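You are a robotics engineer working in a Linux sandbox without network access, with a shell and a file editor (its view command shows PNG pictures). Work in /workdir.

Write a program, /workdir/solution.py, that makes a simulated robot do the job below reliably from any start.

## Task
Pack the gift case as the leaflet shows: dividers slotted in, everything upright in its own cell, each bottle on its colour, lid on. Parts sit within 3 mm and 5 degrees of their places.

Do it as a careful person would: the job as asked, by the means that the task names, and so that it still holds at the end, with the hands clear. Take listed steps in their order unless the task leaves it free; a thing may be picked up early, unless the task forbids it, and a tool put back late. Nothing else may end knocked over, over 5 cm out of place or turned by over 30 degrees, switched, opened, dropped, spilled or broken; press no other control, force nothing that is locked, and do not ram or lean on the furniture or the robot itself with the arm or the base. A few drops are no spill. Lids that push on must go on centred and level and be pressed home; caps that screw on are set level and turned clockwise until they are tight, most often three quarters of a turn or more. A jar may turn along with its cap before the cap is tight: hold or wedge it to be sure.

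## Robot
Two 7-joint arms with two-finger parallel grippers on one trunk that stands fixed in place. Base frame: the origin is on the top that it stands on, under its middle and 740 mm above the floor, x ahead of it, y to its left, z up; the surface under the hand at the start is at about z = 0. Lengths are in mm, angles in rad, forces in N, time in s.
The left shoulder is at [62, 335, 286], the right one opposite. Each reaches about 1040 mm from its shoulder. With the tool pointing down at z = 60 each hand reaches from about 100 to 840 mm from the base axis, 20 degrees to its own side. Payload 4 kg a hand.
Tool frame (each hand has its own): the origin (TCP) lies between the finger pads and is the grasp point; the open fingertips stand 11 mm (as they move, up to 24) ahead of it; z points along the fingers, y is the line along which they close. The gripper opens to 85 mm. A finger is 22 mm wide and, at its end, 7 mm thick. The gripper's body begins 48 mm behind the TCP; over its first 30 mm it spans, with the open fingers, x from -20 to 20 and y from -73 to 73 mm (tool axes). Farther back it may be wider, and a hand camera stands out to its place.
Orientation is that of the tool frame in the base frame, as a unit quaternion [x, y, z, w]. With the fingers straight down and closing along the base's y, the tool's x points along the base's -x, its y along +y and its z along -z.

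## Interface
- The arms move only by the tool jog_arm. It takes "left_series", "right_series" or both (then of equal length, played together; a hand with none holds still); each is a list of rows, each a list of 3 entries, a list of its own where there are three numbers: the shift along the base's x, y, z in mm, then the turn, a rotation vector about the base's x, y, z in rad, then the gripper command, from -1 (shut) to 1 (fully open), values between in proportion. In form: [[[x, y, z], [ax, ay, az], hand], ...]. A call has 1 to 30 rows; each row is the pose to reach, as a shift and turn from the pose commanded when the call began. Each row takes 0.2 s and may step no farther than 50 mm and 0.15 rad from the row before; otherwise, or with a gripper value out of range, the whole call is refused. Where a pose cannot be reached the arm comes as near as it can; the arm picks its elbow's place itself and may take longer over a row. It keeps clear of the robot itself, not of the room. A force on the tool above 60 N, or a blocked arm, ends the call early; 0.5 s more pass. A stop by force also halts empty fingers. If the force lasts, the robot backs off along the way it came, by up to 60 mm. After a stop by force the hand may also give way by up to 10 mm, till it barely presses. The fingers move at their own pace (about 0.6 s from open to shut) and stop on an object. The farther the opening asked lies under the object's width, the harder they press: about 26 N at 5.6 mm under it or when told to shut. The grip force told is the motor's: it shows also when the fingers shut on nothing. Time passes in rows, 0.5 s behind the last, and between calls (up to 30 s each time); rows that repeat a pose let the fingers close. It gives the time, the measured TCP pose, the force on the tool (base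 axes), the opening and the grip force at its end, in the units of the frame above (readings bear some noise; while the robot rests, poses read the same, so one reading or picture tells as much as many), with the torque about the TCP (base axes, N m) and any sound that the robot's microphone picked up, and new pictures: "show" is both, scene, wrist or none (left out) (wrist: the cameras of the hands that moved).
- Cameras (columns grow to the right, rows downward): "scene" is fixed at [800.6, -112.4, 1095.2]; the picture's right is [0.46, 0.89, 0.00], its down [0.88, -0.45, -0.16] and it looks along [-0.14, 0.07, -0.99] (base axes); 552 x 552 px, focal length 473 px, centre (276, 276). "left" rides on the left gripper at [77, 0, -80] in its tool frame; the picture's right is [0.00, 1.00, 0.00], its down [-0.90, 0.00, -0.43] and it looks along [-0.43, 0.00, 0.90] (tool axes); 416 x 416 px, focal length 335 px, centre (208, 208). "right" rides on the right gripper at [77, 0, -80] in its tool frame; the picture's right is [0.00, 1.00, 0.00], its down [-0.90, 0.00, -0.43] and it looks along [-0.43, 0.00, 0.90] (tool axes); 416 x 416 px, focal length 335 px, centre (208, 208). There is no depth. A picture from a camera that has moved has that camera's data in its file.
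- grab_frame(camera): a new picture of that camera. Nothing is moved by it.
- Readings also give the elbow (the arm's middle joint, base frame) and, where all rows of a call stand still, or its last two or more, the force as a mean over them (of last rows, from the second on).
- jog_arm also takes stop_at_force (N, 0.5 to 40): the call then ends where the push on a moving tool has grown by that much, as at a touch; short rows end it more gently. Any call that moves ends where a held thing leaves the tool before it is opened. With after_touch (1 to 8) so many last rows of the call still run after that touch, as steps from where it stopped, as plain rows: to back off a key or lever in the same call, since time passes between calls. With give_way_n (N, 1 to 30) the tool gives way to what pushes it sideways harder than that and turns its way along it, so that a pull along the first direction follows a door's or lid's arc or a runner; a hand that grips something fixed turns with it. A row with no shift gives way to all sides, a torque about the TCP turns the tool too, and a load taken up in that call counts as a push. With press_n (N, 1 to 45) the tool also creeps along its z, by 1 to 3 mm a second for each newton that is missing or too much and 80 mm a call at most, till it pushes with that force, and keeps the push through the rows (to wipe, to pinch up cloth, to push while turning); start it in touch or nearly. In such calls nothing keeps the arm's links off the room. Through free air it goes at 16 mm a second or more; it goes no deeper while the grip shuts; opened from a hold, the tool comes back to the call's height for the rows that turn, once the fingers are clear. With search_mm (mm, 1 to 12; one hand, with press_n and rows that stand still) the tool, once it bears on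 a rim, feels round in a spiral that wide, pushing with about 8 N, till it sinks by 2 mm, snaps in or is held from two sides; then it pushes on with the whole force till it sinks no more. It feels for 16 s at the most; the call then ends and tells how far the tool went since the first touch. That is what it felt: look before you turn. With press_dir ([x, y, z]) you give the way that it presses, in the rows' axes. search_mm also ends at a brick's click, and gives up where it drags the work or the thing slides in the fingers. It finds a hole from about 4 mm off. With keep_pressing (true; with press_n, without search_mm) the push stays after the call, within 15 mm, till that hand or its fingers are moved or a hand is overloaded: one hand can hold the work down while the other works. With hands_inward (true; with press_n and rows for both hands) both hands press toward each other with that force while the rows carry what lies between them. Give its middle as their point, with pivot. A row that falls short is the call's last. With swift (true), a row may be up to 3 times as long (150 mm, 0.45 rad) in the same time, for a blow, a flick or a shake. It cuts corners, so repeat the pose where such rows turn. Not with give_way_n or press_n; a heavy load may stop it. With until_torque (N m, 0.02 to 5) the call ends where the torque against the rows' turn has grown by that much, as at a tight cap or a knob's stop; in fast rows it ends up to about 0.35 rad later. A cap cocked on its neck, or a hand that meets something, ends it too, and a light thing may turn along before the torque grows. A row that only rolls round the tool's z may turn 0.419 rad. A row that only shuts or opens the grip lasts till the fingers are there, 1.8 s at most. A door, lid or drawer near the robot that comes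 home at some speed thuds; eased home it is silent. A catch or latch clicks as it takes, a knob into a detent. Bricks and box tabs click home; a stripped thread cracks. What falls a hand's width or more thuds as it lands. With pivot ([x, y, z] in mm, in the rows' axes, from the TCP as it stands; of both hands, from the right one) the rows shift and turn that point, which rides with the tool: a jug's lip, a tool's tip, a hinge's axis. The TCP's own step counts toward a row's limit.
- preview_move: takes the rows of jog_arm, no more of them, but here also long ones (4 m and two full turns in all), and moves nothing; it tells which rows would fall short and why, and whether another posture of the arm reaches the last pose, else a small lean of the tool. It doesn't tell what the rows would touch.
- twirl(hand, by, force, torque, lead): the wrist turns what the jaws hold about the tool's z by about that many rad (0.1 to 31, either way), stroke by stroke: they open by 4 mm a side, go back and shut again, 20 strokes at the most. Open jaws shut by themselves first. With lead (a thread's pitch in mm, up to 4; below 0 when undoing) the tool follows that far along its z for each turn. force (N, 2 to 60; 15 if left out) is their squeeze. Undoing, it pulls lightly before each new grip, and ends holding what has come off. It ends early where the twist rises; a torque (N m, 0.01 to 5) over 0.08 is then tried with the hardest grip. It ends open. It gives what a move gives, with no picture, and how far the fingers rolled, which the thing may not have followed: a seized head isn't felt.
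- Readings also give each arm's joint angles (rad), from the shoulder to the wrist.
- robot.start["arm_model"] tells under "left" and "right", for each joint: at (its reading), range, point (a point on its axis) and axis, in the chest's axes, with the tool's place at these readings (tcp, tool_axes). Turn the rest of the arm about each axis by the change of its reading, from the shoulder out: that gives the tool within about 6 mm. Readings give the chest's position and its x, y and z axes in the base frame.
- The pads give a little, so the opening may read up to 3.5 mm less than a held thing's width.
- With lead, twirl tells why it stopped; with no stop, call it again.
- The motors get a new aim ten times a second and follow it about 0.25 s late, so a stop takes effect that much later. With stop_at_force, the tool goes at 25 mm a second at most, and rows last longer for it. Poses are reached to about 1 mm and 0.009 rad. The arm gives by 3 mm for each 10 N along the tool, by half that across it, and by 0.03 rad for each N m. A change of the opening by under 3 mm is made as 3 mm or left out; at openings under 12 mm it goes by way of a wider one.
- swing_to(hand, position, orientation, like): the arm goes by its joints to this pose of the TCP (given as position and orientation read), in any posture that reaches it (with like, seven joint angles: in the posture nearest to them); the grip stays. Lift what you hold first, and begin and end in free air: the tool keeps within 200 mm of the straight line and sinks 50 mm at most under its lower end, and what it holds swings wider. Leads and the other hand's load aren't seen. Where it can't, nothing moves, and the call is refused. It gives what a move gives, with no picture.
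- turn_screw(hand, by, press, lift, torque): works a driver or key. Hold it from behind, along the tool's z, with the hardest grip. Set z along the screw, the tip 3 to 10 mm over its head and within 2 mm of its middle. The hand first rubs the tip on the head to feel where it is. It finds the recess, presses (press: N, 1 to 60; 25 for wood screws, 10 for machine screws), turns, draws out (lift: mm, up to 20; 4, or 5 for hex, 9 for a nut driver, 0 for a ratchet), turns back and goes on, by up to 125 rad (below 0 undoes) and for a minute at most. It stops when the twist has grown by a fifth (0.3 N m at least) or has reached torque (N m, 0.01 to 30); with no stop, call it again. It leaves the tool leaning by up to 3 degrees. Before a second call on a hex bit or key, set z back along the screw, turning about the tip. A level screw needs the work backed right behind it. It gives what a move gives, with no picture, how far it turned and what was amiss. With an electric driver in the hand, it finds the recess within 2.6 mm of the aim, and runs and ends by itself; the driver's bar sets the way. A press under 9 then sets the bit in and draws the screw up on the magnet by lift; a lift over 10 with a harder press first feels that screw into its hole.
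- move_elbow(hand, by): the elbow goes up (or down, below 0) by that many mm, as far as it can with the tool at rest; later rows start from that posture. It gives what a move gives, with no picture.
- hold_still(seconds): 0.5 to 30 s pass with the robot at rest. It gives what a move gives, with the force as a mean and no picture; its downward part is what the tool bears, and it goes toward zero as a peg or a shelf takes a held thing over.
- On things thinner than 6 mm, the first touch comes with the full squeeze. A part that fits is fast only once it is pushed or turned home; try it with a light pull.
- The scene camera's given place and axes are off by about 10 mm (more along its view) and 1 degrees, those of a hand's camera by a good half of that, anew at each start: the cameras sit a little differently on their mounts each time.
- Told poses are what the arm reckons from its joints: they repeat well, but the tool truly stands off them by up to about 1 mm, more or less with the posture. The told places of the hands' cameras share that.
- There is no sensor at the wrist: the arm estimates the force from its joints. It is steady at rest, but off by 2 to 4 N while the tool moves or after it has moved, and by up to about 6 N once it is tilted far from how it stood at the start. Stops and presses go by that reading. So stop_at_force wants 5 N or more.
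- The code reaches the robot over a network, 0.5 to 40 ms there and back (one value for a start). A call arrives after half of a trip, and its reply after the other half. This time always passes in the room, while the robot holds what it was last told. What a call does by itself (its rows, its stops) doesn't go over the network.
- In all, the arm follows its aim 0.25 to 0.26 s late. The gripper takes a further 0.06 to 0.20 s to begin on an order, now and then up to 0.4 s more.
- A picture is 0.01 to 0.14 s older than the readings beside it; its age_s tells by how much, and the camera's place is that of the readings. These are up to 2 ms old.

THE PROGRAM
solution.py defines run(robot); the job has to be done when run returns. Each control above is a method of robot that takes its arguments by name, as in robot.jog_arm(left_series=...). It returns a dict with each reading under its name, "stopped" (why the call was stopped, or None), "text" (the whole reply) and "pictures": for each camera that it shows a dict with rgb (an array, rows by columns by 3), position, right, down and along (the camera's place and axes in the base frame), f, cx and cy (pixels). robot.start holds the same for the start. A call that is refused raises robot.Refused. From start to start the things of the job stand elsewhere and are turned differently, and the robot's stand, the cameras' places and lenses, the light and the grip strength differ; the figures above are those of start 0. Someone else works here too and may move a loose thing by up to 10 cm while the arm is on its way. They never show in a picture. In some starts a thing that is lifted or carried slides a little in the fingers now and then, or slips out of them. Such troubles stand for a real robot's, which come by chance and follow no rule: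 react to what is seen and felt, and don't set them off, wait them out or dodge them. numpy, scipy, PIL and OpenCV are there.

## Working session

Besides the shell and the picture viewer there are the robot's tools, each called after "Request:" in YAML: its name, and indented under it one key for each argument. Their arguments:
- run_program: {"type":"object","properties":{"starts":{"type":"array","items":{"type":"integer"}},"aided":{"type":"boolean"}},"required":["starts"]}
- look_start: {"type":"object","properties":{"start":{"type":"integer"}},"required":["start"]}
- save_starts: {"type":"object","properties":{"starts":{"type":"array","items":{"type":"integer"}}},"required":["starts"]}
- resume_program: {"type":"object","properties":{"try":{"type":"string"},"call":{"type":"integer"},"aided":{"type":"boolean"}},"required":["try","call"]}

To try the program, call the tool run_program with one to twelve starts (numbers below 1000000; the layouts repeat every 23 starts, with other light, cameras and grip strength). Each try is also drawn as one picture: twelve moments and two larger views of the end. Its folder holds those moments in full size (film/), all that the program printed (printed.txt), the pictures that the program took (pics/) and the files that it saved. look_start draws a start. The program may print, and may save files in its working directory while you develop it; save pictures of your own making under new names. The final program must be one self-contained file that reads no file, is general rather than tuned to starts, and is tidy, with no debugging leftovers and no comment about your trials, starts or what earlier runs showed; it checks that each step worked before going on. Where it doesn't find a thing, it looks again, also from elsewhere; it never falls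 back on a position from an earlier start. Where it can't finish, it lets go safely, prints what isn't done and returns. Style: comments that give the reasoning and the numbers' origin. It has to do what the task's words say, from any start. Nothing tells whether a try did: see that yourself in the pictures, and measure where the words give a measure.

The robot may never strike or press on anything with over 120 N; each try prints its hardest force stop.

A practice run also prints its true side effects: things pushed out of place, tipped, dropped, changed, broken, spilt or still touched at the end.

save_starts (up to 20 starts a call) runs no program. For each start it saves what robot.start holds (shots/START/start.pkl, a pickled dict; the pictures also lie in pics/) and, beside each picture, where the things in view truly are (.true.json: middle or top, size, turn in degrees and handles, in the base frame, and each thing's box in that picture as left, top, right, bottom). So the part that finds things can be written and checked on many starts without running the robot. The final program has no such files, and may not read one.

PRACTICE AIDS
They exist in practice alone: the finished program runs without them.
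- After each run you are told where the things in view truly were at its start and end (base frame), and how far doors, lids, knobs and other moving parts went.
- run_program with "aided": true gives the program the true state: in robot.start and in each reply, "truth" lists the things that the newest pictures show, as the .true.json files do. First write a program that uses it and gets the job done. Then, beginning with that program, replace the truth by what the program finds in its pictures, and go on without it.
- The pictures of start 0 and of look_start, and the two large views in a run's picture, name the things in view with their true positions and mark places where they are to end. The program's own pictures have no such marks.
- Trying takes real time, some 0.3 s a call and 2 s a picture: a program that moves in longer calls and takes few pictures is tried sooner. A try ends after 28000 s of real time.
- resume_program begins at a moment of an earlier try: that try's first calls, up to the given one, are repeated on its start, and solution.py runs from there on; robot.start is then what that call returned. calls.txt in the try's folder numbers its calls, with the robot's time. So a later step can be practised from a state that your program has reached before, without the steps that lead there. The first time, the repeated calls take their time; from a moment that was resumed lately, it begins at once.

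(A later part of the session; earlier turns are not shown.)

```bash
cd /workdir && cat src/30_vision* src/35_bench*
```

```text
# ------------------------------------------------------------------------------------------
# Vision: things are first searched for in top-down maps, then fitted edge by edge
# ------------------------------------------------------------------------------------------

# A hand camera's place in its tool frame as the robot's data sheet gives it (columns: the
# picture's right, its down, its line of sight). The true mount is calibrated at run time.
NOMINAL_MOUNT = pose((77, 0, -80), [[0, -0.9022, -0.4314], [1, 0, 0], [0, -0.4314, 0.9022]])


def fingers(opening):
    """The fingers in the tool frame, with 2 mm to spare for the doubt about the mount."""
    tip = fingertip(opening) + 2
    inner = max(opening / 2 - 2, 0)
    return [box for side in (-1, 1) for box in (
        Box((-13, side * inner, -20), (13, side * (opening / 2 + 15), tip)),
        Box((-22, side * inner, -80), (22, side * (opening / 2 + 45), tip - 38)))]


def fingertip(opening):
    """How far the tips stand ahead of the TCP: 24 mm when shut, 11 mm when fully open."""
    return 24 - 13 * (opening / 85) ** 2


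class View:
    """A hand camera's picture together with the pose that it was taken from."""

    def __init__(self, hand, reply):
        picture = reply["pictures"][hand.side]
        # The camera's axes are told with more digits than the tool's quaternion.
        axes = np.array([picture["right"], picture["down"], picture["along"]]).T
        self.tool = pose(reply[hand.side + "_position"] + hand.offset,
                         Rotation.from_matrix(axes @ NOMINAL_MOUNT[:3, :3].T).as_matrix())
        self.hand = hand
        self.rgb = np.asarray(picture["rgb"], np.float32)
        # Exposure differs between cameras, so edges are judged at a common brightness.
        gain = np.clip(128 / (self.rgb.mean() + 1), 0.7, 3.0)
        self.smooth = cv2.GaussianBlur(self.rgb * np.float32(gain), (0, 0), 0.7)
        self.focal = picture["f"]
        self.centre = np.array([picture["cx"], picture["cy"]]) - 0.5
        self.fingers = [box.within(self.tool) for box in fingers(reply[hand.side + "_width"])]

    @property
    def camera(self):
        return self.tool @ self.hand.mount

    def project(self, points, camera=None):
        camera = self.camera if camera is None else camera
        local = (points - camera[:3, 3]) @ camera[:3, :3]
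        return local[..., :2] / np.maximum(local[..., 2:], 1.0) * self.focal + self.centre

    def sees(self, points, solids=(), camera=None):
        camera = self.camera if camera is None else camera
        pixels = self.project(points, camera)
        seen = ((pixels > 3) & (pixels < np.array(self.rgb.shape[1::-1]) - 4)).all(1)
        for solid in [*self.fingers, *solids]:
            if seen.any():
                seen[seen] = ~solid.hides(points[seen], camera[:3, 3])
        return seen

    def colours(self, points, solids=()):
        """The colours at those of the points that are in sight."""
        pixels = np.round(self.project(points[self.sees(points, solids)])).astype(int)
        return self.rgb[pixels[:, 1], pixels[:, 0]]

    def find_edges(self, pixels, normals, reach):
        """For each pixel, the offset along its normal to the best edge within reach (NaN: none)."""
        step = 0.25
        offsets = np.arange(-reach - 1, reach + 1 + step / 2, step)
        profile = 0
        for aside in (-1.2, 0, 1.2):  # three parallel lines average the grain out
            start = pixels + aside * normals[:, ::-1] * (1, -1)
            grid = (start[:, None] + offsets[:, None] * normals[:, None]).astype(np.float32)
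            profile = profile + cv2.remap(self.smooth, grid, None, cv2.INTER_CUBIC,
                                          borderMode=cv2.BORDER_REPLICATE) / 3
        slope = np.linalg.norm(profile[:, 4:] - profile[:, :-4], axis=2)  # per pixel
        offsets = offsets[4:-4]
        before, here, after = slope[:, :-4], slope[:, 2:-2], slope[:, 4:]
        peak = (here >= slope[:, 1:-3]) & (here >= slope[:, 3:-1]) & (here > 5)  # grain stays under 5
        merit = peak * here / (here + 15) * np.exp(-0.7 * (offsets / reach) ** 2)
        rows, best = np.arange(len(pixels)), merit.argmax(1)
        a, b, c = before[rows, best], here[rows, best], after[rows, best]
        fine = np.clip(step * (c - a) / np.maximum(2 * b - a - c, 1e-6), -step, step)
        return np.where(peak[rows, best], offsets[best] + fine, np.nan)


class Fit:
    """Fits parameters so that shapes' edges fall on the edges in pictures.

    `stage(x)` lists what is to be matched as (view, camera pose, shape, shape's pose). `doubt`
    is the standard deviation of each parameter about its start value. The search along each
    edge's normal narrows through `reaches` (pixels), and stray edges are weighted down.
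    """

    def __init__(self, stage, start, doubt, reaches, solids=()):
        start, doubt = np.array(start, float), np.array(doubt, float)
        self.stage, self.x = stage, start.copy()
        for reach in reaches:
            self.match(reach, solids)
            for _ in range(3):
                miss = self.misses(self.x)
                slopes = np.array([self.misses(self.x + 1e-3 * d) - miss for d in np.diag(doubt)]) * 1e3
                # Neighbouring samples err alike, so each counts as no better than 0.6 px.
                weighted = slopes / (1 + (3.5 * miss / reach) ** 2) ** 2 / max(0.6, reach / 3) ** 2
                normal = weighted @ slopes.T + np.eye(len(doubt))
                self.x = self.x - doubt * np.linalg.solve(
                    normal, weighted @ miss + (self.x - start) / doubt)
        self.match(2.0, solids)
        hits = np.split(abs(self.misses(self.x)) < 0.9, np.cumsum([len(m[0]) for m in self.matches])[:-1])
        self.hits = np.array([hit.sum() for hit in hits])

    def match(self, reach, solids):
        entries = self.stage(self.x)
        self.matches, self.in_sight = [], np.zeros(len(entries), int)
        for k, (view, camera, shape, frame) in enumerate(entries):
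            blocking = [*solids] + [solid.within(where) for other, _, thing, where in entries
                                    if other is view for solid in thing.solids]
            edges = moved(frame, shape.edges)
            pixels = view.project(edges[:, :3], camera)
            along = view.project(edges[:, :3] + edges[:, 3:], camera) - pixels
            # An edge seen almost end on (under 0.25 px a mm) has no usable direction.
            chosen = np.flatnonzero(shape.shows(carry(inverse(frame), camera[:3, 3]))
                                    & (np.linalg.norm(along, axis=1) > 0.25))
            chosen = chosen[view.sees(edges[chosen, :3], blocking, camera)]
            normals = unit(along[chosen, ::-1] * (1, -1))
            offsets = view.find_edges(pixels[chosen], normals, reach) if len(chosen) else np.zeros(0)
            found = ~np.isnan(offsets)
            targets = pixels[chosen] + offsets[:, None] * normals
            self.matches.append((shape.edges[chosen[found], :3], targets[found], normals[found]))
            self.in_sight[k] = len(chosen)

    def misses(self, x):
        return np.concatenate([
            ((view.project(carry(frame, points), camera) - targets) * normals).sum(1)
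            for (view, camera, _, frame), (points, targets, normals) in zip(self.stage(x), self.matches)])

    def support(self, entries=slice(None)):
        """The share of the edges in sight that the pictures bear out; 0 with too few in sight."""
        in_sight = self.in_sight[entries].sum()
        return self.hits[entries].sum() / in_sight if in_sight >= 12 else 0.0

    def least_support(self, entries):
        """The same for the worst of those entries that have a fair number of edges in sight."""
        return min([hits / count for hits, count in zip(self.hits[entries], self.in_sight[entries]) if count >= 60],
                   default=self.support(entries))


class EdgeMaps:
    """Several pictures' edges, laid on level planes over the table and averaged.

    Edges that lie in such a plane fall on each other, while all others smear out. A cell holds
    strength and direction as (cos 2a, sin 2a), so that light-dark and dark-light count alike.
    Edges are taken at every mm, and then pooled in cells of 2 mm.
    """

    def __init__(self, views, blur, xs=(260, 780), ys=(-600, 680)):
        self.views, self.blur, self.planes = views, blur, {}
        self.fine = np.stack(np.meshgrid(np.arange(*xs, 1.0), np.arange(*ys, 1.0), indexing="ij"), -1)
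        self.grid = self.fine[::2, ::2]
        self.free = np.ones(self.grid.shape[:2], bool)

    def plane(self, z):
        if z not in self.planes:
            size = self.fine.shape[:2]
            points = np.dstack([self.fine, np.full(size, z)])
            coarse = points[2::4, 2::4]
            total, count = np.zeros((*size, 2), np.float32), np.zeros(size, np.float32)
            for view in self.views:
                seen = view.sees(coarse.reshape(-1, 3)).reshape(coarse.shape[:2])
                if not seen.any():
                    continue
                seen = cv2.resize(cv2.erode(seen.astype(np.float32), np.ones((2, 2))), size[::-1])
                x, y, width, height = cv2.boundingRect((seen > 0).astype(np.uint8))
                window = np.s_[max(y - 2, 0):y + height + 2, max(x - 2, 0):x + width + 2]
                flat = cv2.remap(view.smooth, view.project(points[window]).astype(np.float32), None,
                                 cv2.INTER_LINEAR, borderMode=cv2.BORDER_REPLICATE)
                gx, gy = np.gradient(flat, axis=(0, 1))
                doubled = np.dstack([(gx * gx - gy * gy).sum(2), 2 * (gx * gy).sum(2)])
                strength = np.linalg.norm(doubled, axis=2, keepdims=True)
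                total[window] += seen[window][..., None] * doubled / (strength + 8.0 ** 2)  # half at 8 levels a mm
                count += seen
            self.planes[z] = cv2.GaussianBlur(total / (count[..., None] + 0.3), (0, 0), self.blur)[::2, ::2]
        return self.planes[z]

    def score(self, edges):
        """How well level edges match, from -1 to 1, if they are shifted to each cell."""
        half = np.ceil(abs(edges[:, :2]).max(0) / 2).astype(int)
        total = 0
        for z in np.unique(edges[:, 2]):
            level = edges[edges[:, 2] == z]
            stencil = np.zeros((*(2 * half + 1), 2), np.float32)
            cells = np.round(level[:, :2] / 2).astype(int) + half
            np.add.at(stencil, tuple(cells.T),
                      np.c_[level[:, 4] ** 2 - level[:, 3] ** 2, -2 * level[:, 3] * level[:, 4]])
            padded = np.pad(self.plane(z), [(half[0],) * 2, (half[1],) * 2, (0, 0)])
            total = total + cv2.matchTemplate(padded, stencil, cv2.TM_CCORR)
        return total / len(edges)

    def occupy(self, thing):
        """Keeps later searches 12 mm clear of a thing's footprint."""
        own = (self.grid - place_of(thing.frame)[:2]) @ thing.frame[:2, :2]
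        self.free &= (abs(own) > thing.half + 12).any(2)

    def matches(self, edges, yaws, count, apart, ground=MAT):
        """Yields the best matches as (score, pose), best first and `apart` mm from each other."""
        best, best_yaw = np.full(self.free.shape, -1.0), np.zeros(self.free.shape)
        for yaw in yaws:
            score = self.score(moved(upright(0, 0, ground, yaw), edges))
            best_yaw[score > best] = yaw
            best = np.maximum(best, score)
        for _ in range(count):
            best[~self.free] = -1
            cell = np.unravel_index(best.argmax(), best.shape)
            yield best[cell], upright(*self.grid[cell], ground, best_yaw[cell])
            best[np.linalg.norm(self.grid - self.grid[cell], axis=2) < apart] = -1


# ------------------------------------------------------------------------------------------
# The bench: where everything stands
# ------------------------------------------------------------------------------------------

ARM_ERROR = 0.5  # the tool stands off its told place by up to 1 mm, differently in each posture
TOLERANCE = 2.6  # the task's 3 mm, less what the measurement may err by
GOOD = 0.85      # from close by, a fit that has mistaken one edge for another finds a smaller share


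class Trouble(Exception):
    """A step cannot be done."""


class Missing(Trouble):
    def __init__(self, thing):
        super().__init__(f"the {thing.name} is not where it was last seen")
        self.thing = thing


def tone(colours):
    """Colours on a scale where hue counts fully, and exposure by a third."""
    logs = np.log(np.asarray(colours, float) + 10)
    return logs - 0.65 * logs.mean(-1, keepdims=True)


def median_colour(samples):
    samples = np.vstack(samples)
    return np.median(samples, 0) if len(samples) else np.full(3, 128.0)


def better(first, others, merit, margin):
    """The best of several fits. The others are less likely, so they must beat the first by a margin."""
    return max([first, *others], key=lambda fit: merit(fit) + margin * (fit is first))


class Bench:
    def __init__(self):
        self.parts = leaflet()
        self.case, self.lid = Case(self.parts), self.parts[-1]

    def loose(self, kind=Part):
        return [part for part in self.parts if isinstance(part, kind) and not part.packed]

    def undisturbed(self, part):
        """Whether a part is known to stand upright and, if it is a divider, its neighbours too."""
        return all(other.frame is not None and not other.fallen
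                   for other in (self.loose(Divider) if isinstance(part, Divider) else [part]))

    def candidates(self, part):
        """The parts in sight that could fill a part's seat: dividers of one size are all alike."""
        return [other for other in self.loose(type(part))
                if other.frame is not None and (other is part or isinstance(part, Divider))]

    def seat(self, part):
        return self.case.frame @ part.seat

    @property
    def holders(self):
        return [block.within(part.home) for part in self.parts if isinstance(part, Divider) and part.home is not None
                for block in part.holder]

    @property
    def rack(self):
        """The middle of the dividers' holders."""
        return np.mean([block.middle for block in self.holders], 0)

    def solids(self, *but):
        return [solid.within(thing.frame) for thing in [self.case, *self.loose()]
                if thing not in but and thing.frame is not None for solid in thing.shape.solids]

    def fit_pose(self, thing, views, frame, judged=slice(None)):
        """Measures a thing near a pose; gives its support in the `judged` views, and the new pose.
        The wider search is a second choice, since it can take one edge for another."""
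        doubt = ((4, 4, 4, 0.15, 0.08, 0.04) if thing.fallen else
                 (4, 4, 0.5, 1e-4, 1e-4, 1e-4 if isinstance(thing, Item) else 0.03))
        shape, solids, fits = thing.shape, self.solids(thing), []
        for reaches in ((4, 3, 2, 1.5), (14, 10, 7, 5, 3, 2, 1.5)):
            fits.append(Fit(lambda x: [(view, view.camera, shape, frame @ pose(x[:3], x[3:])) for view in views],
                            np.zeros(6), doubt, reaches, solids))
            if fits[-1].support(judged) > 0.7:
                break
        fit = max(fits, key=lambda fit: fit.support(judged))
        x = fit.x if thing.fallen else fit.x * (1, 1, 0, 0, 0, 1)
        LOG("refit", thing.name, len(fits), place_of(frame @ pose(x[:3])), fit.x, round(fit.support(judged), 2), fit.in_sight[-2:], fit.in_sight.sum())
        return fit.support(judged), frame @ pose(x[:3], x[3:])

    def refit(self, thing, views, frame=None, judged=slice(None), proof=None):
        """Updates a thing's pose from near where it was; false if it is not seen there."""
        support, frame = self.fit_pose(thing, views, thing.frame if frame is None else frame, judged)
        if support < (proof or thing.proof):
            return False
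        thing.frame = frame
        return True

    def check_seat(self, part, views):
        """Counts a part as packed if it is seen in its seat, and as lost if it is not seen near it."""
        part.packed, part.fallen, part.frame = False, False, None
        if self.refit(part, views, self.seat(part), proof=part.proof_in_seat):
            part.packed = np.linalg.norm(self.misplacement(part, part.frame)[0]) < TOLERANCE
            LOG("   seated", self.misplacement(part, part.frame)[0], "tilt 0")

    def sight(self, part, frame, views, slides):
        """Measures the case together with a part in or above it, and gives the part's pose.

        Only their places relative to each other matter. The first view sets the frame; a second
        one, from the other arm, may be off by that arm's own error (0.7 mm, 4 mrad). Between pads
        or in grooves the part can only slide and pivot in its own plane; several starts are tried.
        """
        case, grip = self.case.shape, pose((part.height - part.depth / 2) * UP)

        def stage(x):
            cameras = [views[0].camera] + [view.camera @ pose(x[10:13], x[13:]) for view in views[1:]]
            placed = frame @ grip @ pose(x[4:7], x[7:10]) @ inverse(grip)
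            return [(view, camera, shape, where) for view, camera in zip(views, cameras)
                    for shape, where in ((case, upright(*x[:4])), (part.shape, placed))]

        of_case, of_part = np.s_[0::2], np.s_[1::2]
        doubt = [3, 3, 0.5, 0.02, 1.2, 0.5, 4, 0.003, part.swing, 0.002] + ([0.7] * 3 + [0.004] * 3) * len(views[1:])
        solids = self.solids(self.case, part) + views[0].fingers * len(views[1:])

        def fit_from(place, along=0, slide=0, pivot=0, reaches=(7, 5, 3, 2, 1.5, 1.5)):
            start = np.zeros(len(doubt))
            start[[0, 1, 2, 3, 4, 6, 8]] = *place[:2], MAT, yaw_of(self.case.frame), along, slide, pivot
            return Fit(stage, start, doubt, reaches, solids)

        def merit(fit):
            return fit.support(of_case) + fit.support(of_part)

        # A wide search follows what has moved; a narrow one is not drawn to a stronger edge close by.
        place = place_of(self.case.frame)
        fit = max(fit_from(place), fit_from(place, reaches=(2.5, 2, 1.5, 1.5)), key=merit)
        n = 1
        if fit.support(of_case) < GOOD:  # the dividers' one face may have been taken for their other
            n += 10
            shifts = [(3, 0, 0), (-3, 0, 0), (0, 3, 0), (0, -3, 0)]
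            fit = better(fit, [fit_from(carry(self.case.frame, shift)) for shift in shifts],
                         lambda fit: fit.hits[of_case].sum(), 15)
        if fit.support(of_part) < GOOD:
            n += 100
            starts = [*product([0], slides, (0, 0.04, -0.04)), (-4, 0, 0), (4, 0, 0)]
            fit = better(fit, [fit_from(fit.x, *start) for start in starts], merit, 0.06)
        LOG("sight", n, "sup", fit.hits / np.maximum(fit.in_sight, 1), fit.in_sight, "dcase", fit.x[:3] - place_of(self.case.frame), round(1e3 * (fit.x[3] - yaw_of(self.case.frame)), 1), "dpart", fit.x[4:7], (fit.x[7:10] * 1e3).round())
        if fit.least_support(of_case) < 0.57:  # from this close: over 0.7 if right, mostly under 0.4 if wrong
            raise Missing(self.case)
        self.case.frame = upright(*fit.x[:2], MAT, fit.x[3])
        if fit.support(of_part) < part.proof_in_seat:
            raise Missing(part)
        return raised(stage(fit.x)[1][3], MAT - fit.x[2])

    def misplacement(self, part, frame):
        """How a pose differs from a part's seat: its foot in the seat's axes, and its tilt."""
        offset = inverse(self.seat(part)) @ frame
        return place_of(offset), tilt_of(offset)

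    def spot_case(self, views, yaws, rises=(0,)):
        """Where the empty case seems to be to cameras that are not calibrated, hence in blurred maps.
        To a camera that is off along its line of sight, it seems higher or lower as well."""
        maps = EdgeMaps(views, 2.5)
        score, frame = max((next(maps.matches(self.case.marks, yaws, 1, 0, MAT + rise)) for rise in rises),
                           key=lambda match: match[0])
        LOG("spot", score, place_of(frame), yaw_of(frame))
        # The black dot tells which way round it stands; the place across from it is white.
        dark, light = (median_colour([view.colours(carry(frame, circle(0, row * PITCH / 2, FLOOR, 5)[:, :3]))
                                      for view in views]).sum() for row in (1, -1))
        return frame if dark < light else frame @ upright(0, 0, 0, np.pi)

    def calibrate(self, hand, around, others):
        """Fits a hand camera's mount, and gives the case's pose; None if the pictures disagree.

        In pictures from `around` the case, an error of the mount turns with the hand while the
        case stays, which tells the two apart. Its first estimate is refined on the dots, which lie
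        too far apart to be taken for each other, and then on all edges in all pictures.
        """
        hand.mount = NOMINAL_MOUNT
        yaws = yaw_of(self.case.frame) + np.linspace(-0.06, 0.06, 5)
        seeming = [self.spot_case([view], yaws, (-12, 0, 12)) for view in around]
        first = np.linalg.lstsq(np.vstack([np.c_[np.eye(3, 2), -view.camera[:3, :3]] for view in around]),
                                np.concatenate([place_of(frame) - MAT * UP for frame in seeming]), rcond=None)[0]
        x = [*first[:2], MAT, yaw_of(seeming[0]), *first[2:], 0, 0, 0]

        def stage(x):
            return [(view, pose(error) @ view.tool @ NOMINAL_MOUNT @ pose(x[4:7], x[7:10]), shape, upright(*x[:4]))
                    for view, error in zip(views, x[10:].reshape(-1, 3))]

        dots = Shape(self.case.dots.values(), self.case.empty.solids)
        for views, shape, reaches in ((around, dots, (10, 8, 5, 3, 2)), (around + others, self.case.empty, (3, 2, 1.5, 1.5))):
            fit = Fit(stage, [*x, *np.zeros(3 * len(views))],
                      [10, 10, 1, 0.05] + [6] * 3 + [0.015] * 3 + [ARM_ERROR] * 3 * len(views), reaches)
            x = fit.x[:10]
        LOG("calibrate", hand.side, x[:4], x[4:7], x[7:] * 1e3, round(fit.support(), 2), fit.least_support(np.s_[:len(around)]), first)
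        if fit.least_support(np.s_[:len(around)]) < 0.75:
            return None
        hand.mount = NOMINAL_MOUNT @ pose(x[4:7], x[7:])
        return upright(*x[:2], MAT, x[3])

    def find_case(self, views, maps):
        """Finds the case again; false if it is not seen. Nobody turns it right round."""
        if self.refit(self.case, views):
            return True
        yaws = yaw_of(self.case.frame) + np.arange(-1, 1, 0.02)
        return any(self.refit(self.case, views, frame)
                   for _, frame in maps.matches(self.case.marks, yaws, 12, 10))

    def find_lost(self, views, maps):
        """Searches the mat round the case for the parts that have no pose, large ones first.
        A divider that has left its holder may lie anyhow, and is left to `find_dropped`."""
        for thing in [self.case, *self.loose()]:
            if thing.frame is not None:
                maps.occupy(thing)
        for kind in (Lid, Item, LongDivider, ShortDivider):
            lost = [part for part in self.loose(kind) if part.frame is None and part.home is None]
            if lost:
                (self.find_items if kind is Item else self.find_alike)(lost, views, maps)
        for part in self.loose(Divider):
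            if part.home is None:
                part.home = part.frame

    def find_alike(self, parts, views, maps):
        """Gives upright parts of one oblong shape the best matches that a fit bears out."""
        yaws = np.arange(0, np.pi, 2.2 / parts[0].half[0])  # the ends stay within the maps' blur
        matches = maps.matches(parts[0].marks, yaws, len(parts) + 6, 15, parts[0].ground)
        for part in parts:
            if any(self.refit(part, views, frame) for _, frame in matches):
                maps.occupy(part)

    def find_dropped(self, part, views):
        """A divider mostly drops back into its holder. Otherwise it is tried at every lean, on the
        mat and on top of the holders."""
        part.fallen = False
        _, part.frame = self.fit_pose(part, views, part.home)
        if self.evidence(part, views, part.frame) > 0.6:
            return
        x, y, _ = self.rack
        maps = EdgeMaps(views, 2.0, (x - 170, x + 150), (y - 220, y + 220))
        maps.occupy(self.case)
        part.fallen, frames = True, []
        for roll, rest in product(np.radians(np.arange(0, 91, 15)), (0, HOLDER)):
            attitude = pose((rest + part.width / 2 * np.sin(roll)) * UP, (roll, 0, 0))
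            marks = moved(attitude, part.shape.edges)
            marks[:, 2] = 7 * np.round(marks[:, 2] / 7)  # so that few planes do
            yaws = np.arange(0, 2 * np.pi, 4 / part.half[0])
            frames += [self.fit_pose(part, views, frame @ attitude)[1] for _, frame in maps.matches(marks, yaws, 2, 12)]
        upside_down = pose(part.height * UP, (np.pi, 0, 0))
        found = [(self.evidence(part, views, frame @ flip), frame @ flip) for frame in frames
                 for flip in (np.eye(4), upside_down)]
        evidence, frame = max(found, key=lambda fit: fit[0])
        for e, f in sorted(found, key=lambda fit: -fit[0])[:6]: LOG("   cand", round(e, 2), carry(f, 28 * UP), f[:3, 2])
        LOG("fallen", evidence, frame)
        part.frame, part.fallen = (frame, True) if evidence > 0.5 else (None, False)

    def evidence(self, part, views, frame):
        """The support of a divider's lengthwise edges and of its ends and slots, as a geometric mean.
        Edges that lie on known things do not count, and few edges in sight count for little."""
        edges, solids = part.shape.edges, [solid.grown(2.5) for solid in self.solids(part)]
        if carry(frame, edges[:, :3])[:, 2].min() < MAT - 2:
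            return 0.0
        pieces = [Shape([edges[edges[:, 3].round() == along]], part.shape.solids) for along in (1, 0)]
        fits = [Fit(lambda _: [(view, view.camera, piece, frame) for view in views], [], [], (), solids)
                for piece in pieces]
        LOG('    ev', carry(frame, 28 * UP), frame[:3, 2], np.array([fit.hits.sum() / (fit.in_sight.sum() + 60) for fit in fits]))
        return np.sqrt(np.prod([fit.hits.sum() / (fit.in_sight.sum() + 60) for fit in fits]))

    def find_items(self, items, views, maps):
        """Finds the round tops, and shares them out among the items by colour."""
        marks = np.vstack(list({item.height: item.marks for item in items}.values()))
        # True tops score 0.5 or more, anything else under 0.3.
        matches = list(maps.matches(marks, [0], len(items), 28))
        frames = [frame for score, frame in matches if score > 0.33]
        if not frames:
            return
        known = self.solids()
        seen = [self.colours_at(frame, views, known + [Cylinder(19.5, 0, 94, other) for other in frames
                                                       if other is not frame]) for frame in frames]
        apart = np.linalg.norm(tone(seen)[:, None] - tone([item.colours for item in items]), axis=3)
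        costs = apart @ (1.0, 0.5)  # tops are often overexposed
        LOG("tops", np.array([s for s, _ in matches]))
        pairs = list(zip(*linear_sum_assignment(costs)))
        LOG("costs", np.array([costs[a, b] for a, b in pairs]), "margin", min([costs[a, d] + costs[c, b] - costs[a, b] - costs[c, d] for a, b in pairs for c, d in pairs if a != c] or [9]).__round__(2))
        for found, item in pairs:
            items[item].frame = frames[found]
        for item in items:
            if item.frame is not None and self.refit(item, views):
                maps.occupy(item)
            else:
                item.frame = None

    @staticmethod
    def colours_at(frame, views, solids):
        """The colours of the side and the top of whichever item stands at a place."""
        sides, tops = [np.zeros((0, 3))], []
        for view in views:
            eye = carry(inverse(frame), place_of(view.camera))
            tops.append(view.colours(carry(frame, circle(0, 0, 90, 5, 8)[:, :3]), solids))
            if np.hypot(*eye[:2]) > 0.25 * eye[2]:  # from steeper above, the shoulder hides the label
                angles = np.arctan2(eye[1], eye[0]) + np.linspace(-0.7, 0.7, 5)
                points = [(14 * np.cos(angle), 14 * np.sin(angle), z) for angle in angles for z in range(12, 37, 6)]
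                sides.append(view.colours(carry(frame, points), solids))
        return median_colour(sides), median_colour(tops)
```

```bash
cd /workdir && cat src/40_hand* && sed -n 1,140p src/50_job.py
```

```text
# ------------------------------------------------------------------------------------------
# The arms
# ------------------------------------------------------------------------------------------

POINTING_DOWN = pose(turn=np.diag([-1.0, 1.0, -1.0]))
CAMERA_TILT = 0.446    # between the line of sight and the fingers
WRIST_BACK = 310       # from the TCP to the wrist's centre, by the arm model
WRIST_REACH = 722      # from the shoulder to the wrist: 735 stretched out, less a margin
HEADINGS = (-0.25, 5.0)  # the wrist joint's range as a yaw of the left hand; mirrored for the right


def tool_pose(place, yaw, lean=0.0):
    """The fingers pointing down. At yaw 0 the camera is on the robot's side and looks away from
    it; a positive lean tips the line of sight toward the vertical."""
    return upright(*place, yaw) @ pose(turn=(0, lean, 0)) @ POINTING_DOWN


def gripper(width, opening):
    """Points all over the room that a hand takes up while it shuts on a width, in the tool frame:
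    fingers 22 wide and 7 to 12.5 thick, knuckles, body and camera."""
    back, across, along = np.meshgrid(np.arange(0, 140, 4), np.linspace(0, 1, 6), np.linspace(-1, 1, 7))
    inner = np.interp(back, (68, 72), (width / 2, 0))
    outer = np.interp(back, (0, 6, 38, 45, 58, 94, 120), [*opening / 2 + np.array([7, 12.5, 12.5, 31, 31]), 68, 45])
    half = np.c_[(along * np.interp(back, (38, 45, 94, 120), (11, 14, 20, 45))).ravel(),
                 (inner + across * (outer - inner)).ravel(), fingertip(width) - back.ravel()]
    camera = np.mgrid[55:101:5, -25:26:5, -105:-59:15].reshape(3, -1).T
    return np.vstack([half, half * (1, -1, 1), camera])


def pinched(held):
    """A pose in the tool frame, squared to the pads. They are flat and centre what they hold, so
    it can only slide and pivot between them."""
    y, z = np.array([0, np.sign(held[1, 1]), 0]), unit(held[:3, 2] * (1, 0, 1))
    return pose(place_of(held) * (1, 0, 1), np.c_[np.cross(y, z), y, z])


class Hand:
    """One arm. Moves are planned from the measured pose, so errors never add up."""

    def __init__(self, robot, side, readings):
        self.robot, self.side, self.readings = robot, side, readings
        self.sign = 1 if side == "left" else -1
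        self.shoulder = np.array([62.0, self.sign * 335.0, 286.0])
        self.mount, self.offset = NOMINAL_MOUNT, np.zeros(3)  # the camera's and the arm's calibration
        self.opening = 85.0
        self.wide = None  # while it grips: the opening that it came with
        self.held = None  # the pose of what it holds, in the tool frame

    def reading(self, name):
        return np.array(self.readings[f"{self.side}_{name}"], float)

    @property
    def tool(self):
        return pose(self.reading("position") + self.offset, Rotation.from_quat(self.reading("orientation")).as_matrix())

    @property
    def empty(self):
        """The fingers meet each other, or nothing: the motor idles at under 1 N."""
        return self.reading("width") < 1 or self.reading("grip_force") < 2

    def heading(self, frame):
        """A tool pose's yaw, unwrapped so that its cut lies in the wrist's dead angle."""
        quaternion = Rotation.from_matrix((frame @ POINTING_DOWN)[:3, :3]).as_quat()
        middle = self.sign * np.mean(HEADINGS)
        return middle + wrap(2 * np.arctan2(quaternion[2], quaternion[3]) - middle)

    def stretch(self, frame):
        return np.linalg.norm(carry(frame, (0, 0, -WRIST_BACK)) - self.shoulder)

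    def reaches(self, *frames):
        return all(self.stretch(frame) <= WRIST_REACH
                   and HEADINGS[0] <= self.sign * self.heading(frame) <= HEADINGS[1] for frame in frames)

    def aimed(self, target, distance, yaw, slant, row=0.1):
        """The tool pose whose camera looks at a point from `slant` off the vertical. The point
        lies `row` rad above the picture's centre, since the fingers fill the lower corners."""
        frame = tool_pose((0, 0, 0), yaw, CAMERA_TILT - slant - row)
        sight = np.array([np.cos(yaw) * np.sin(slant), np.sin(yaw) * np.sin(slant), -np.cos(slant)])
        frame[:3, 3] = target - distance * sight - place_of(frame @ self.mount)
        return frame

    def call(self, control, **arguments):
        try:
            reply = getattr(self.robot, control)(**arguments)
        except self.robot.Refused as refusal:
            raise Trouble(f"the {self.side} arm refused a move: {refusal}") from refusal
        self.readings.update(reply)
        return reply

    def send(self, rows, **options):
        """Plays rows of (shift, turn) and gives the reply."""
        grip = self.opening / 42.5 - 1
        series = [[[float(v) for v in shift], [float(v) for v in turn], grip] for shift, turn in rows]
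        reply = self.call("jog_arm", **{self.side + "_series": series}, **options)
        if self.held is not None and (self.empty or "left the tool" in (reply["stopped"] or "")):
            self.held = None
            raise Trouble("it slipped out of the fingers")
        return reply

    def move(self, goal, step=45.0):
        """Goes straight to a pose through free air, starting and ending gently."""
        start = self.tool
        yaws = np.array([self.heading(start), self.heading(goal)])
        tilts = np.array([turn_between(tool_pose((0, 0, 0), yaw), frame)
                          for yaw, frame in zip(yaws, (start, goal))])
        places = np.array([place_of(start), place_of(goal)])
        angle = abs(yaws[1] - yaws[0]) + np.linalg.norm(tilts[1] - tilts[0])
        # A cosine ramp peaks at pi / 2 of its mean speed; a row may turn 0.15 rad at most.
        count = int(np.pi / 2 * max(np.linalg.norm(places[1] - places[0]) / step, angle / 0.14)) + 1
        path = []
        for share in (1 - np.cos(np.pi * np.arange(1, count + 1) / count)) / 2:
            mix = np.array([1 - share, share])
            path.append(pose(mix @ places, mix @ tilts) @ tool_pose((0, 0, 0), mix @ yaws))
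        for first in range(0, count, 22):  # 22 rows stay under half a turn
            part = path[first:first + 22]
            reply = self.send([(place_of(f) - place_of(start), turn_between(start, f)) for f in part])
            if reply["stopped"]:
                raise Trouble(f"the {self.side} arm was stopped: {reply['stopped']}")
            start = part[-1]
        if np.linalg.norm(place_of(self.tool) - places[1]) > 12:
            raise Trouble(f"the {self.side} arm cannot reach {np.round(places[1])}")

    def nudge(self, shift, turn=(0, 0, 0), step=4.0, touch=None):
        """A slow move from the commanded pose; true if it ended at a push of `touch` newtons."""
        count = min(30, int(max(np.linalg.norm(shift) / step, np.linalg.norm(turn) / 0.05)) + 1)
        rows = [(np.multiply(shift, k / count), np.multiply(turn, k / count)) for k in range(1, count + 1)]
        return bool(self.send(rows, **({"stop_at_force": touch} if touch else {}))["stopped"])

    def lower(self, goal, step=4.0, touch=6):
        """Goes slowly to a pose close by, feeling for obstacles; true if it met one."""
        return self.nudge(place_of(goal) - place_of(self.tool), step=step, touch=touch)

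    def rise(self, height, step=25.0):
        if self.tool[2, 3] < height - 2:
            self.move(raised(self.tool, height - self.tool[2, 3]), step)

    def settle(self, held, goal, tolerance):
        """Brings a frame that rides with the tool to a goal, more finely than single moves can.

        The arm makes no step under about 1 mm or 0.009 rad, but reads its pose far better. So each
        correction is made by way of a small detour, until a reading is good.
        """
        for _ in range(6):
            now = self.tool @ held
            shift, turn = place_of(goal) - place_of(now), turn_between(now, goal)
            LOG("     settle", shift, turn * 1e3)
            turn[abs(turn) < (0.007, 0.007, 0.004)] = 0
            if not turn.any() and np.hypot(*shift[:2]) < tolerance and abs(shift[2]) < 1.5:
                break
            shift -= np.cross(turn, place_of(now) - place_of(self.tool))
            shift[abs(shift) < (tolerance / 2, tolerance / 2, 0.7)] = 0
            # Under 1 mm, much of the error is the last move's chance, which the next won't repeat.
            shift -= np.clip(0.5 * shift, -0.3, 0.3)
            detour = shift - np.sign(shift) * (2, 2, 0) + UP, turn - 0.02 * np.sign(turn)
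            self.send([detour, detour, (shift, turn)])

    def set_opening(self, opening):
        self.opening, self.held, self.wide = float(opening), None, None
        self.send([((0, 0, 0), (0, 0, 0))] * 3)

    def grasp(self, part, width):
        """Shuts the fingers on a part. The width that they come to shows whether it is there."""
        opening = self.opening
        self.set_opening(part.squeeze)
        if self.empty or not -3.5 <= self.reading("width") - width <= 1.5:  # the pads give by 3.5 at most
            self.set_opening(opening)
            raise Missing(part)
        self.held, self.wide = inverse(self.tool) @ part.frame, opening

    def release(self):
        if self.wide:
            self.set_opening(self.wide)

    def look(self):
        """A picture is up to 0.14 s older than the readings, so it is taken after a pause."""
        return View(self, self.send([((0, 0, 0), (0, 0, 0))], show="wrist"))

    def resting_pose(self):
        """Out of the other arm's way, and well above the leaflet (275 mm high)."""
        return tool_pose((450, self.sign * 430, 340), self.sign * np.pi / 2)

    def rest(self):
        if np.linalg.norm(place_of(self.tool) - place_of(self.resting_pose())) > 5:
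            self.rise(230)
            self.move(self.resting_pose())

    def unwind(self):
        """Swings to the resting pose in the elbow-up posture that HEADINGS holds for."""
        goal = self.resting_pose()
        posture = (-0.6, 0.45, -0.7, 1.4, 0.3, 1.5, 1.4)  # both arms read alike in mirrored postures
        swing = dict(hand=self.side, position=place_of(goal).tolist(), like=list(posture),
                     orientation=Rotation.from_matrix(goal[:3, :3]).as_quat().tolist())
        try:
            self.call("swing_to", **swing)
        except Trouble:  # from nearer by, the swing is shorter
            self.move(pose(place_of(goal), self.tool[:3, :3]))
            self.call("swing_to", **swing)


# ------------------------------------------------------------------------------------------
# The job
# ------------------------------------------------------------------------------------------

CARRY = 125.0     # a carried part's foot clears everything; the tallest, a packed bottle, is at 108
CLEAR = 120.0     # and so do empty fingertips
LOOK = 175.0      # the TCP's height for looking and for travel with empty fingers
HOVER = 6.0       # the gap under a part while it is lined up
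SPARE = 10.0      # by how much the fingers open wider than a fallen divider
STANDOFF = 25.0   # from how far they approach it along their own axis
# Where a part is aimed, try by try, in case its measured pose is off by a little.
AIMS = [(0, 0), (0, 0), (0.7, 0), (-0.7, 0), (0, 0.7), (0, -0.7)]
OBSERVER = np.radians(50)  # the bearing from the case to the watching camera, and its slant


def clear_of_leaflet(tool):
    """Whether camera and knuckles stay 25 mm in front of the leaflet, which stands at x = 330 at
    the most and leans back by 0.6 mm a mm."""
    x, _, z = carry(tool, [(100, 0, -80), (0, 75, -60), (0, -75, -60)]).T
    return (x > 330 - 0.6 * z + 25).all()


class Job:
    def __init__(self, robot):
        readings = dict(robot.start)
        self.left, self.right = self.hands = [Hand(robot, side, readings) for side in ("left", "right")]
        self.bench = Bench()
        self.scans = 0

    def other(self, hand):
        return self.left if hand is self.right else self.right

    def run(self):
        for hand in self.hands:
            hand.unwind()
            hand.set_opening(85)
        self.calibrate()
        *contents, lid = self.bench.parts
        for _ in range(3):
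            for part in contents:
                self.pack(part)
            if self.inspect_contents():
                return self.pack(lid)
        raise Trouble("the contents do not stay in their places")

    # -- Looking round ---------------------------------------------------------------------

    def scan(self, hand):
        """Pictures of a hand's half of the table from straight above, each time from new places."""
        aside = 25 * (self.scans // 2 % 3)
        self.scans += 1
        hand.rest()
        views, rows = [], (520, 380, 240, 100, -40)
        for x, y in [(440, y) for y in rows] + [(580, y) for y in rows[::-1]]:
            hand.move(hand.aimed((x - aside / 2, hand.sign * (y + aside), 100), 330, hand.sign * np.pi / 2, 0, 0))
            views.append(hand.look())
        hand.rest()
        return views

    def calibrate(self):
        """Calibrates both hand cameras on the case, seen from all four sides, and finds the parts."""
        for _ in range(3):
            views = self.scan(self.left) + self.scan(self.right)
            self.bench.case.frame = self.bench.spot_case(views, np.arange(0, np.pi, 0.03))
            cases = [self.bench.calibrate(hand, self.circle(hand), [view for view in views if view.hand is hand])
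                     for hand in self.hands]
            if all(case is not None for case in cases):
                # The arms may disagree by over 2 mm on where the case is, so both are shifted to their mean.
                middle = np.mean([place_of(case) for case in cases], 0)
                for hand, case in zip(self.hands, cases):
                    hand.offset = middle - place_of(case)
                self.bench.case.frame = upright(*middle, yaw_of(cases[0]))
                return self.bench.find_lost(views, EdgeMaps(views, 1.2))
        raise Missing(self.bench.case)

    def circle(self, hand, target=None):
        """Close pictures from four sides, of the case unless another point is given."""
        target = carry(self.bench.case.frame, FLOOR * UP) if target is None else target
        views = []
        for quarter in range(4):
            goal = hand.aimed(target, 290, hand.sign * quarter * np.pi / 2, 0.36)
            if hand.reaches(goal):
                hand.move(goal)
                views.append(hand.look())
        hand.rest()
        return views

    def survey(self, part):
        """Looks for a part all over the table, and checks the case and the other parts meanwhile."""
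        bench = self.bench
        self.right.rest()
        views = self.scan(self.left) + self.scan(self.right)
        maps = EdgeMaps(views, 1.2)
        if part.frame is None:
            bench.check_seat(part, views)  # it may have slipped into its seat
        if not bench.find_case(views, maps):
            return
        for other in bench.loose():
            if other.fallen or (other.frame is not None and not bench.refit(other, views)):
                other.frame, other.fallen = None, False
        bench.find_lost(views, maps)
        dropped = [other for other in bench.loose(Divider) if other.home is not None and other.frame is None]
        if dropped:
            views = views[len(views) // 2:] + self.circle(self.right, bench.rack)
        for other in dropped:
            bench.find_dropped(other, views)

    def find_case(self, hand):
        views = self.scan(hand)
        self.bench.find_case(views, EdgeMaps(views, 1.2))

    def inspect_contents(self):
        """Before the lid hides them: whether all items still stand in their places."""
        self.left.rest()
        views = self.circle(self.right)
        if not self.bench.refit(self.bench.case, views):
            self.find_case(self.right)
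            views = self.circle(self.right)
        for part in self.bench.parts:
            if isinstance(part, Item):
                self.bench.check_seat(part, views)
        return not self.bench.loose(Item)

    # -- One part --------------------------------------------------------------------------

    def pack(self, part):
        """Whatever goes wrong, what is still held is set down, and the part is looked for afresh."""
        for _ in range(7):
            try:
                if not part.packed:
                    self.attempt(part)
            except Trouble as trouble:
                print(f"Starting over with the {part.name}: {trouble}.")
                for hand in sorted(self.hands, key=lambda hand: hand.held is not None):
                    self.put_down(hand, part)
                part.frame = None
            if part.packed:
                return
```

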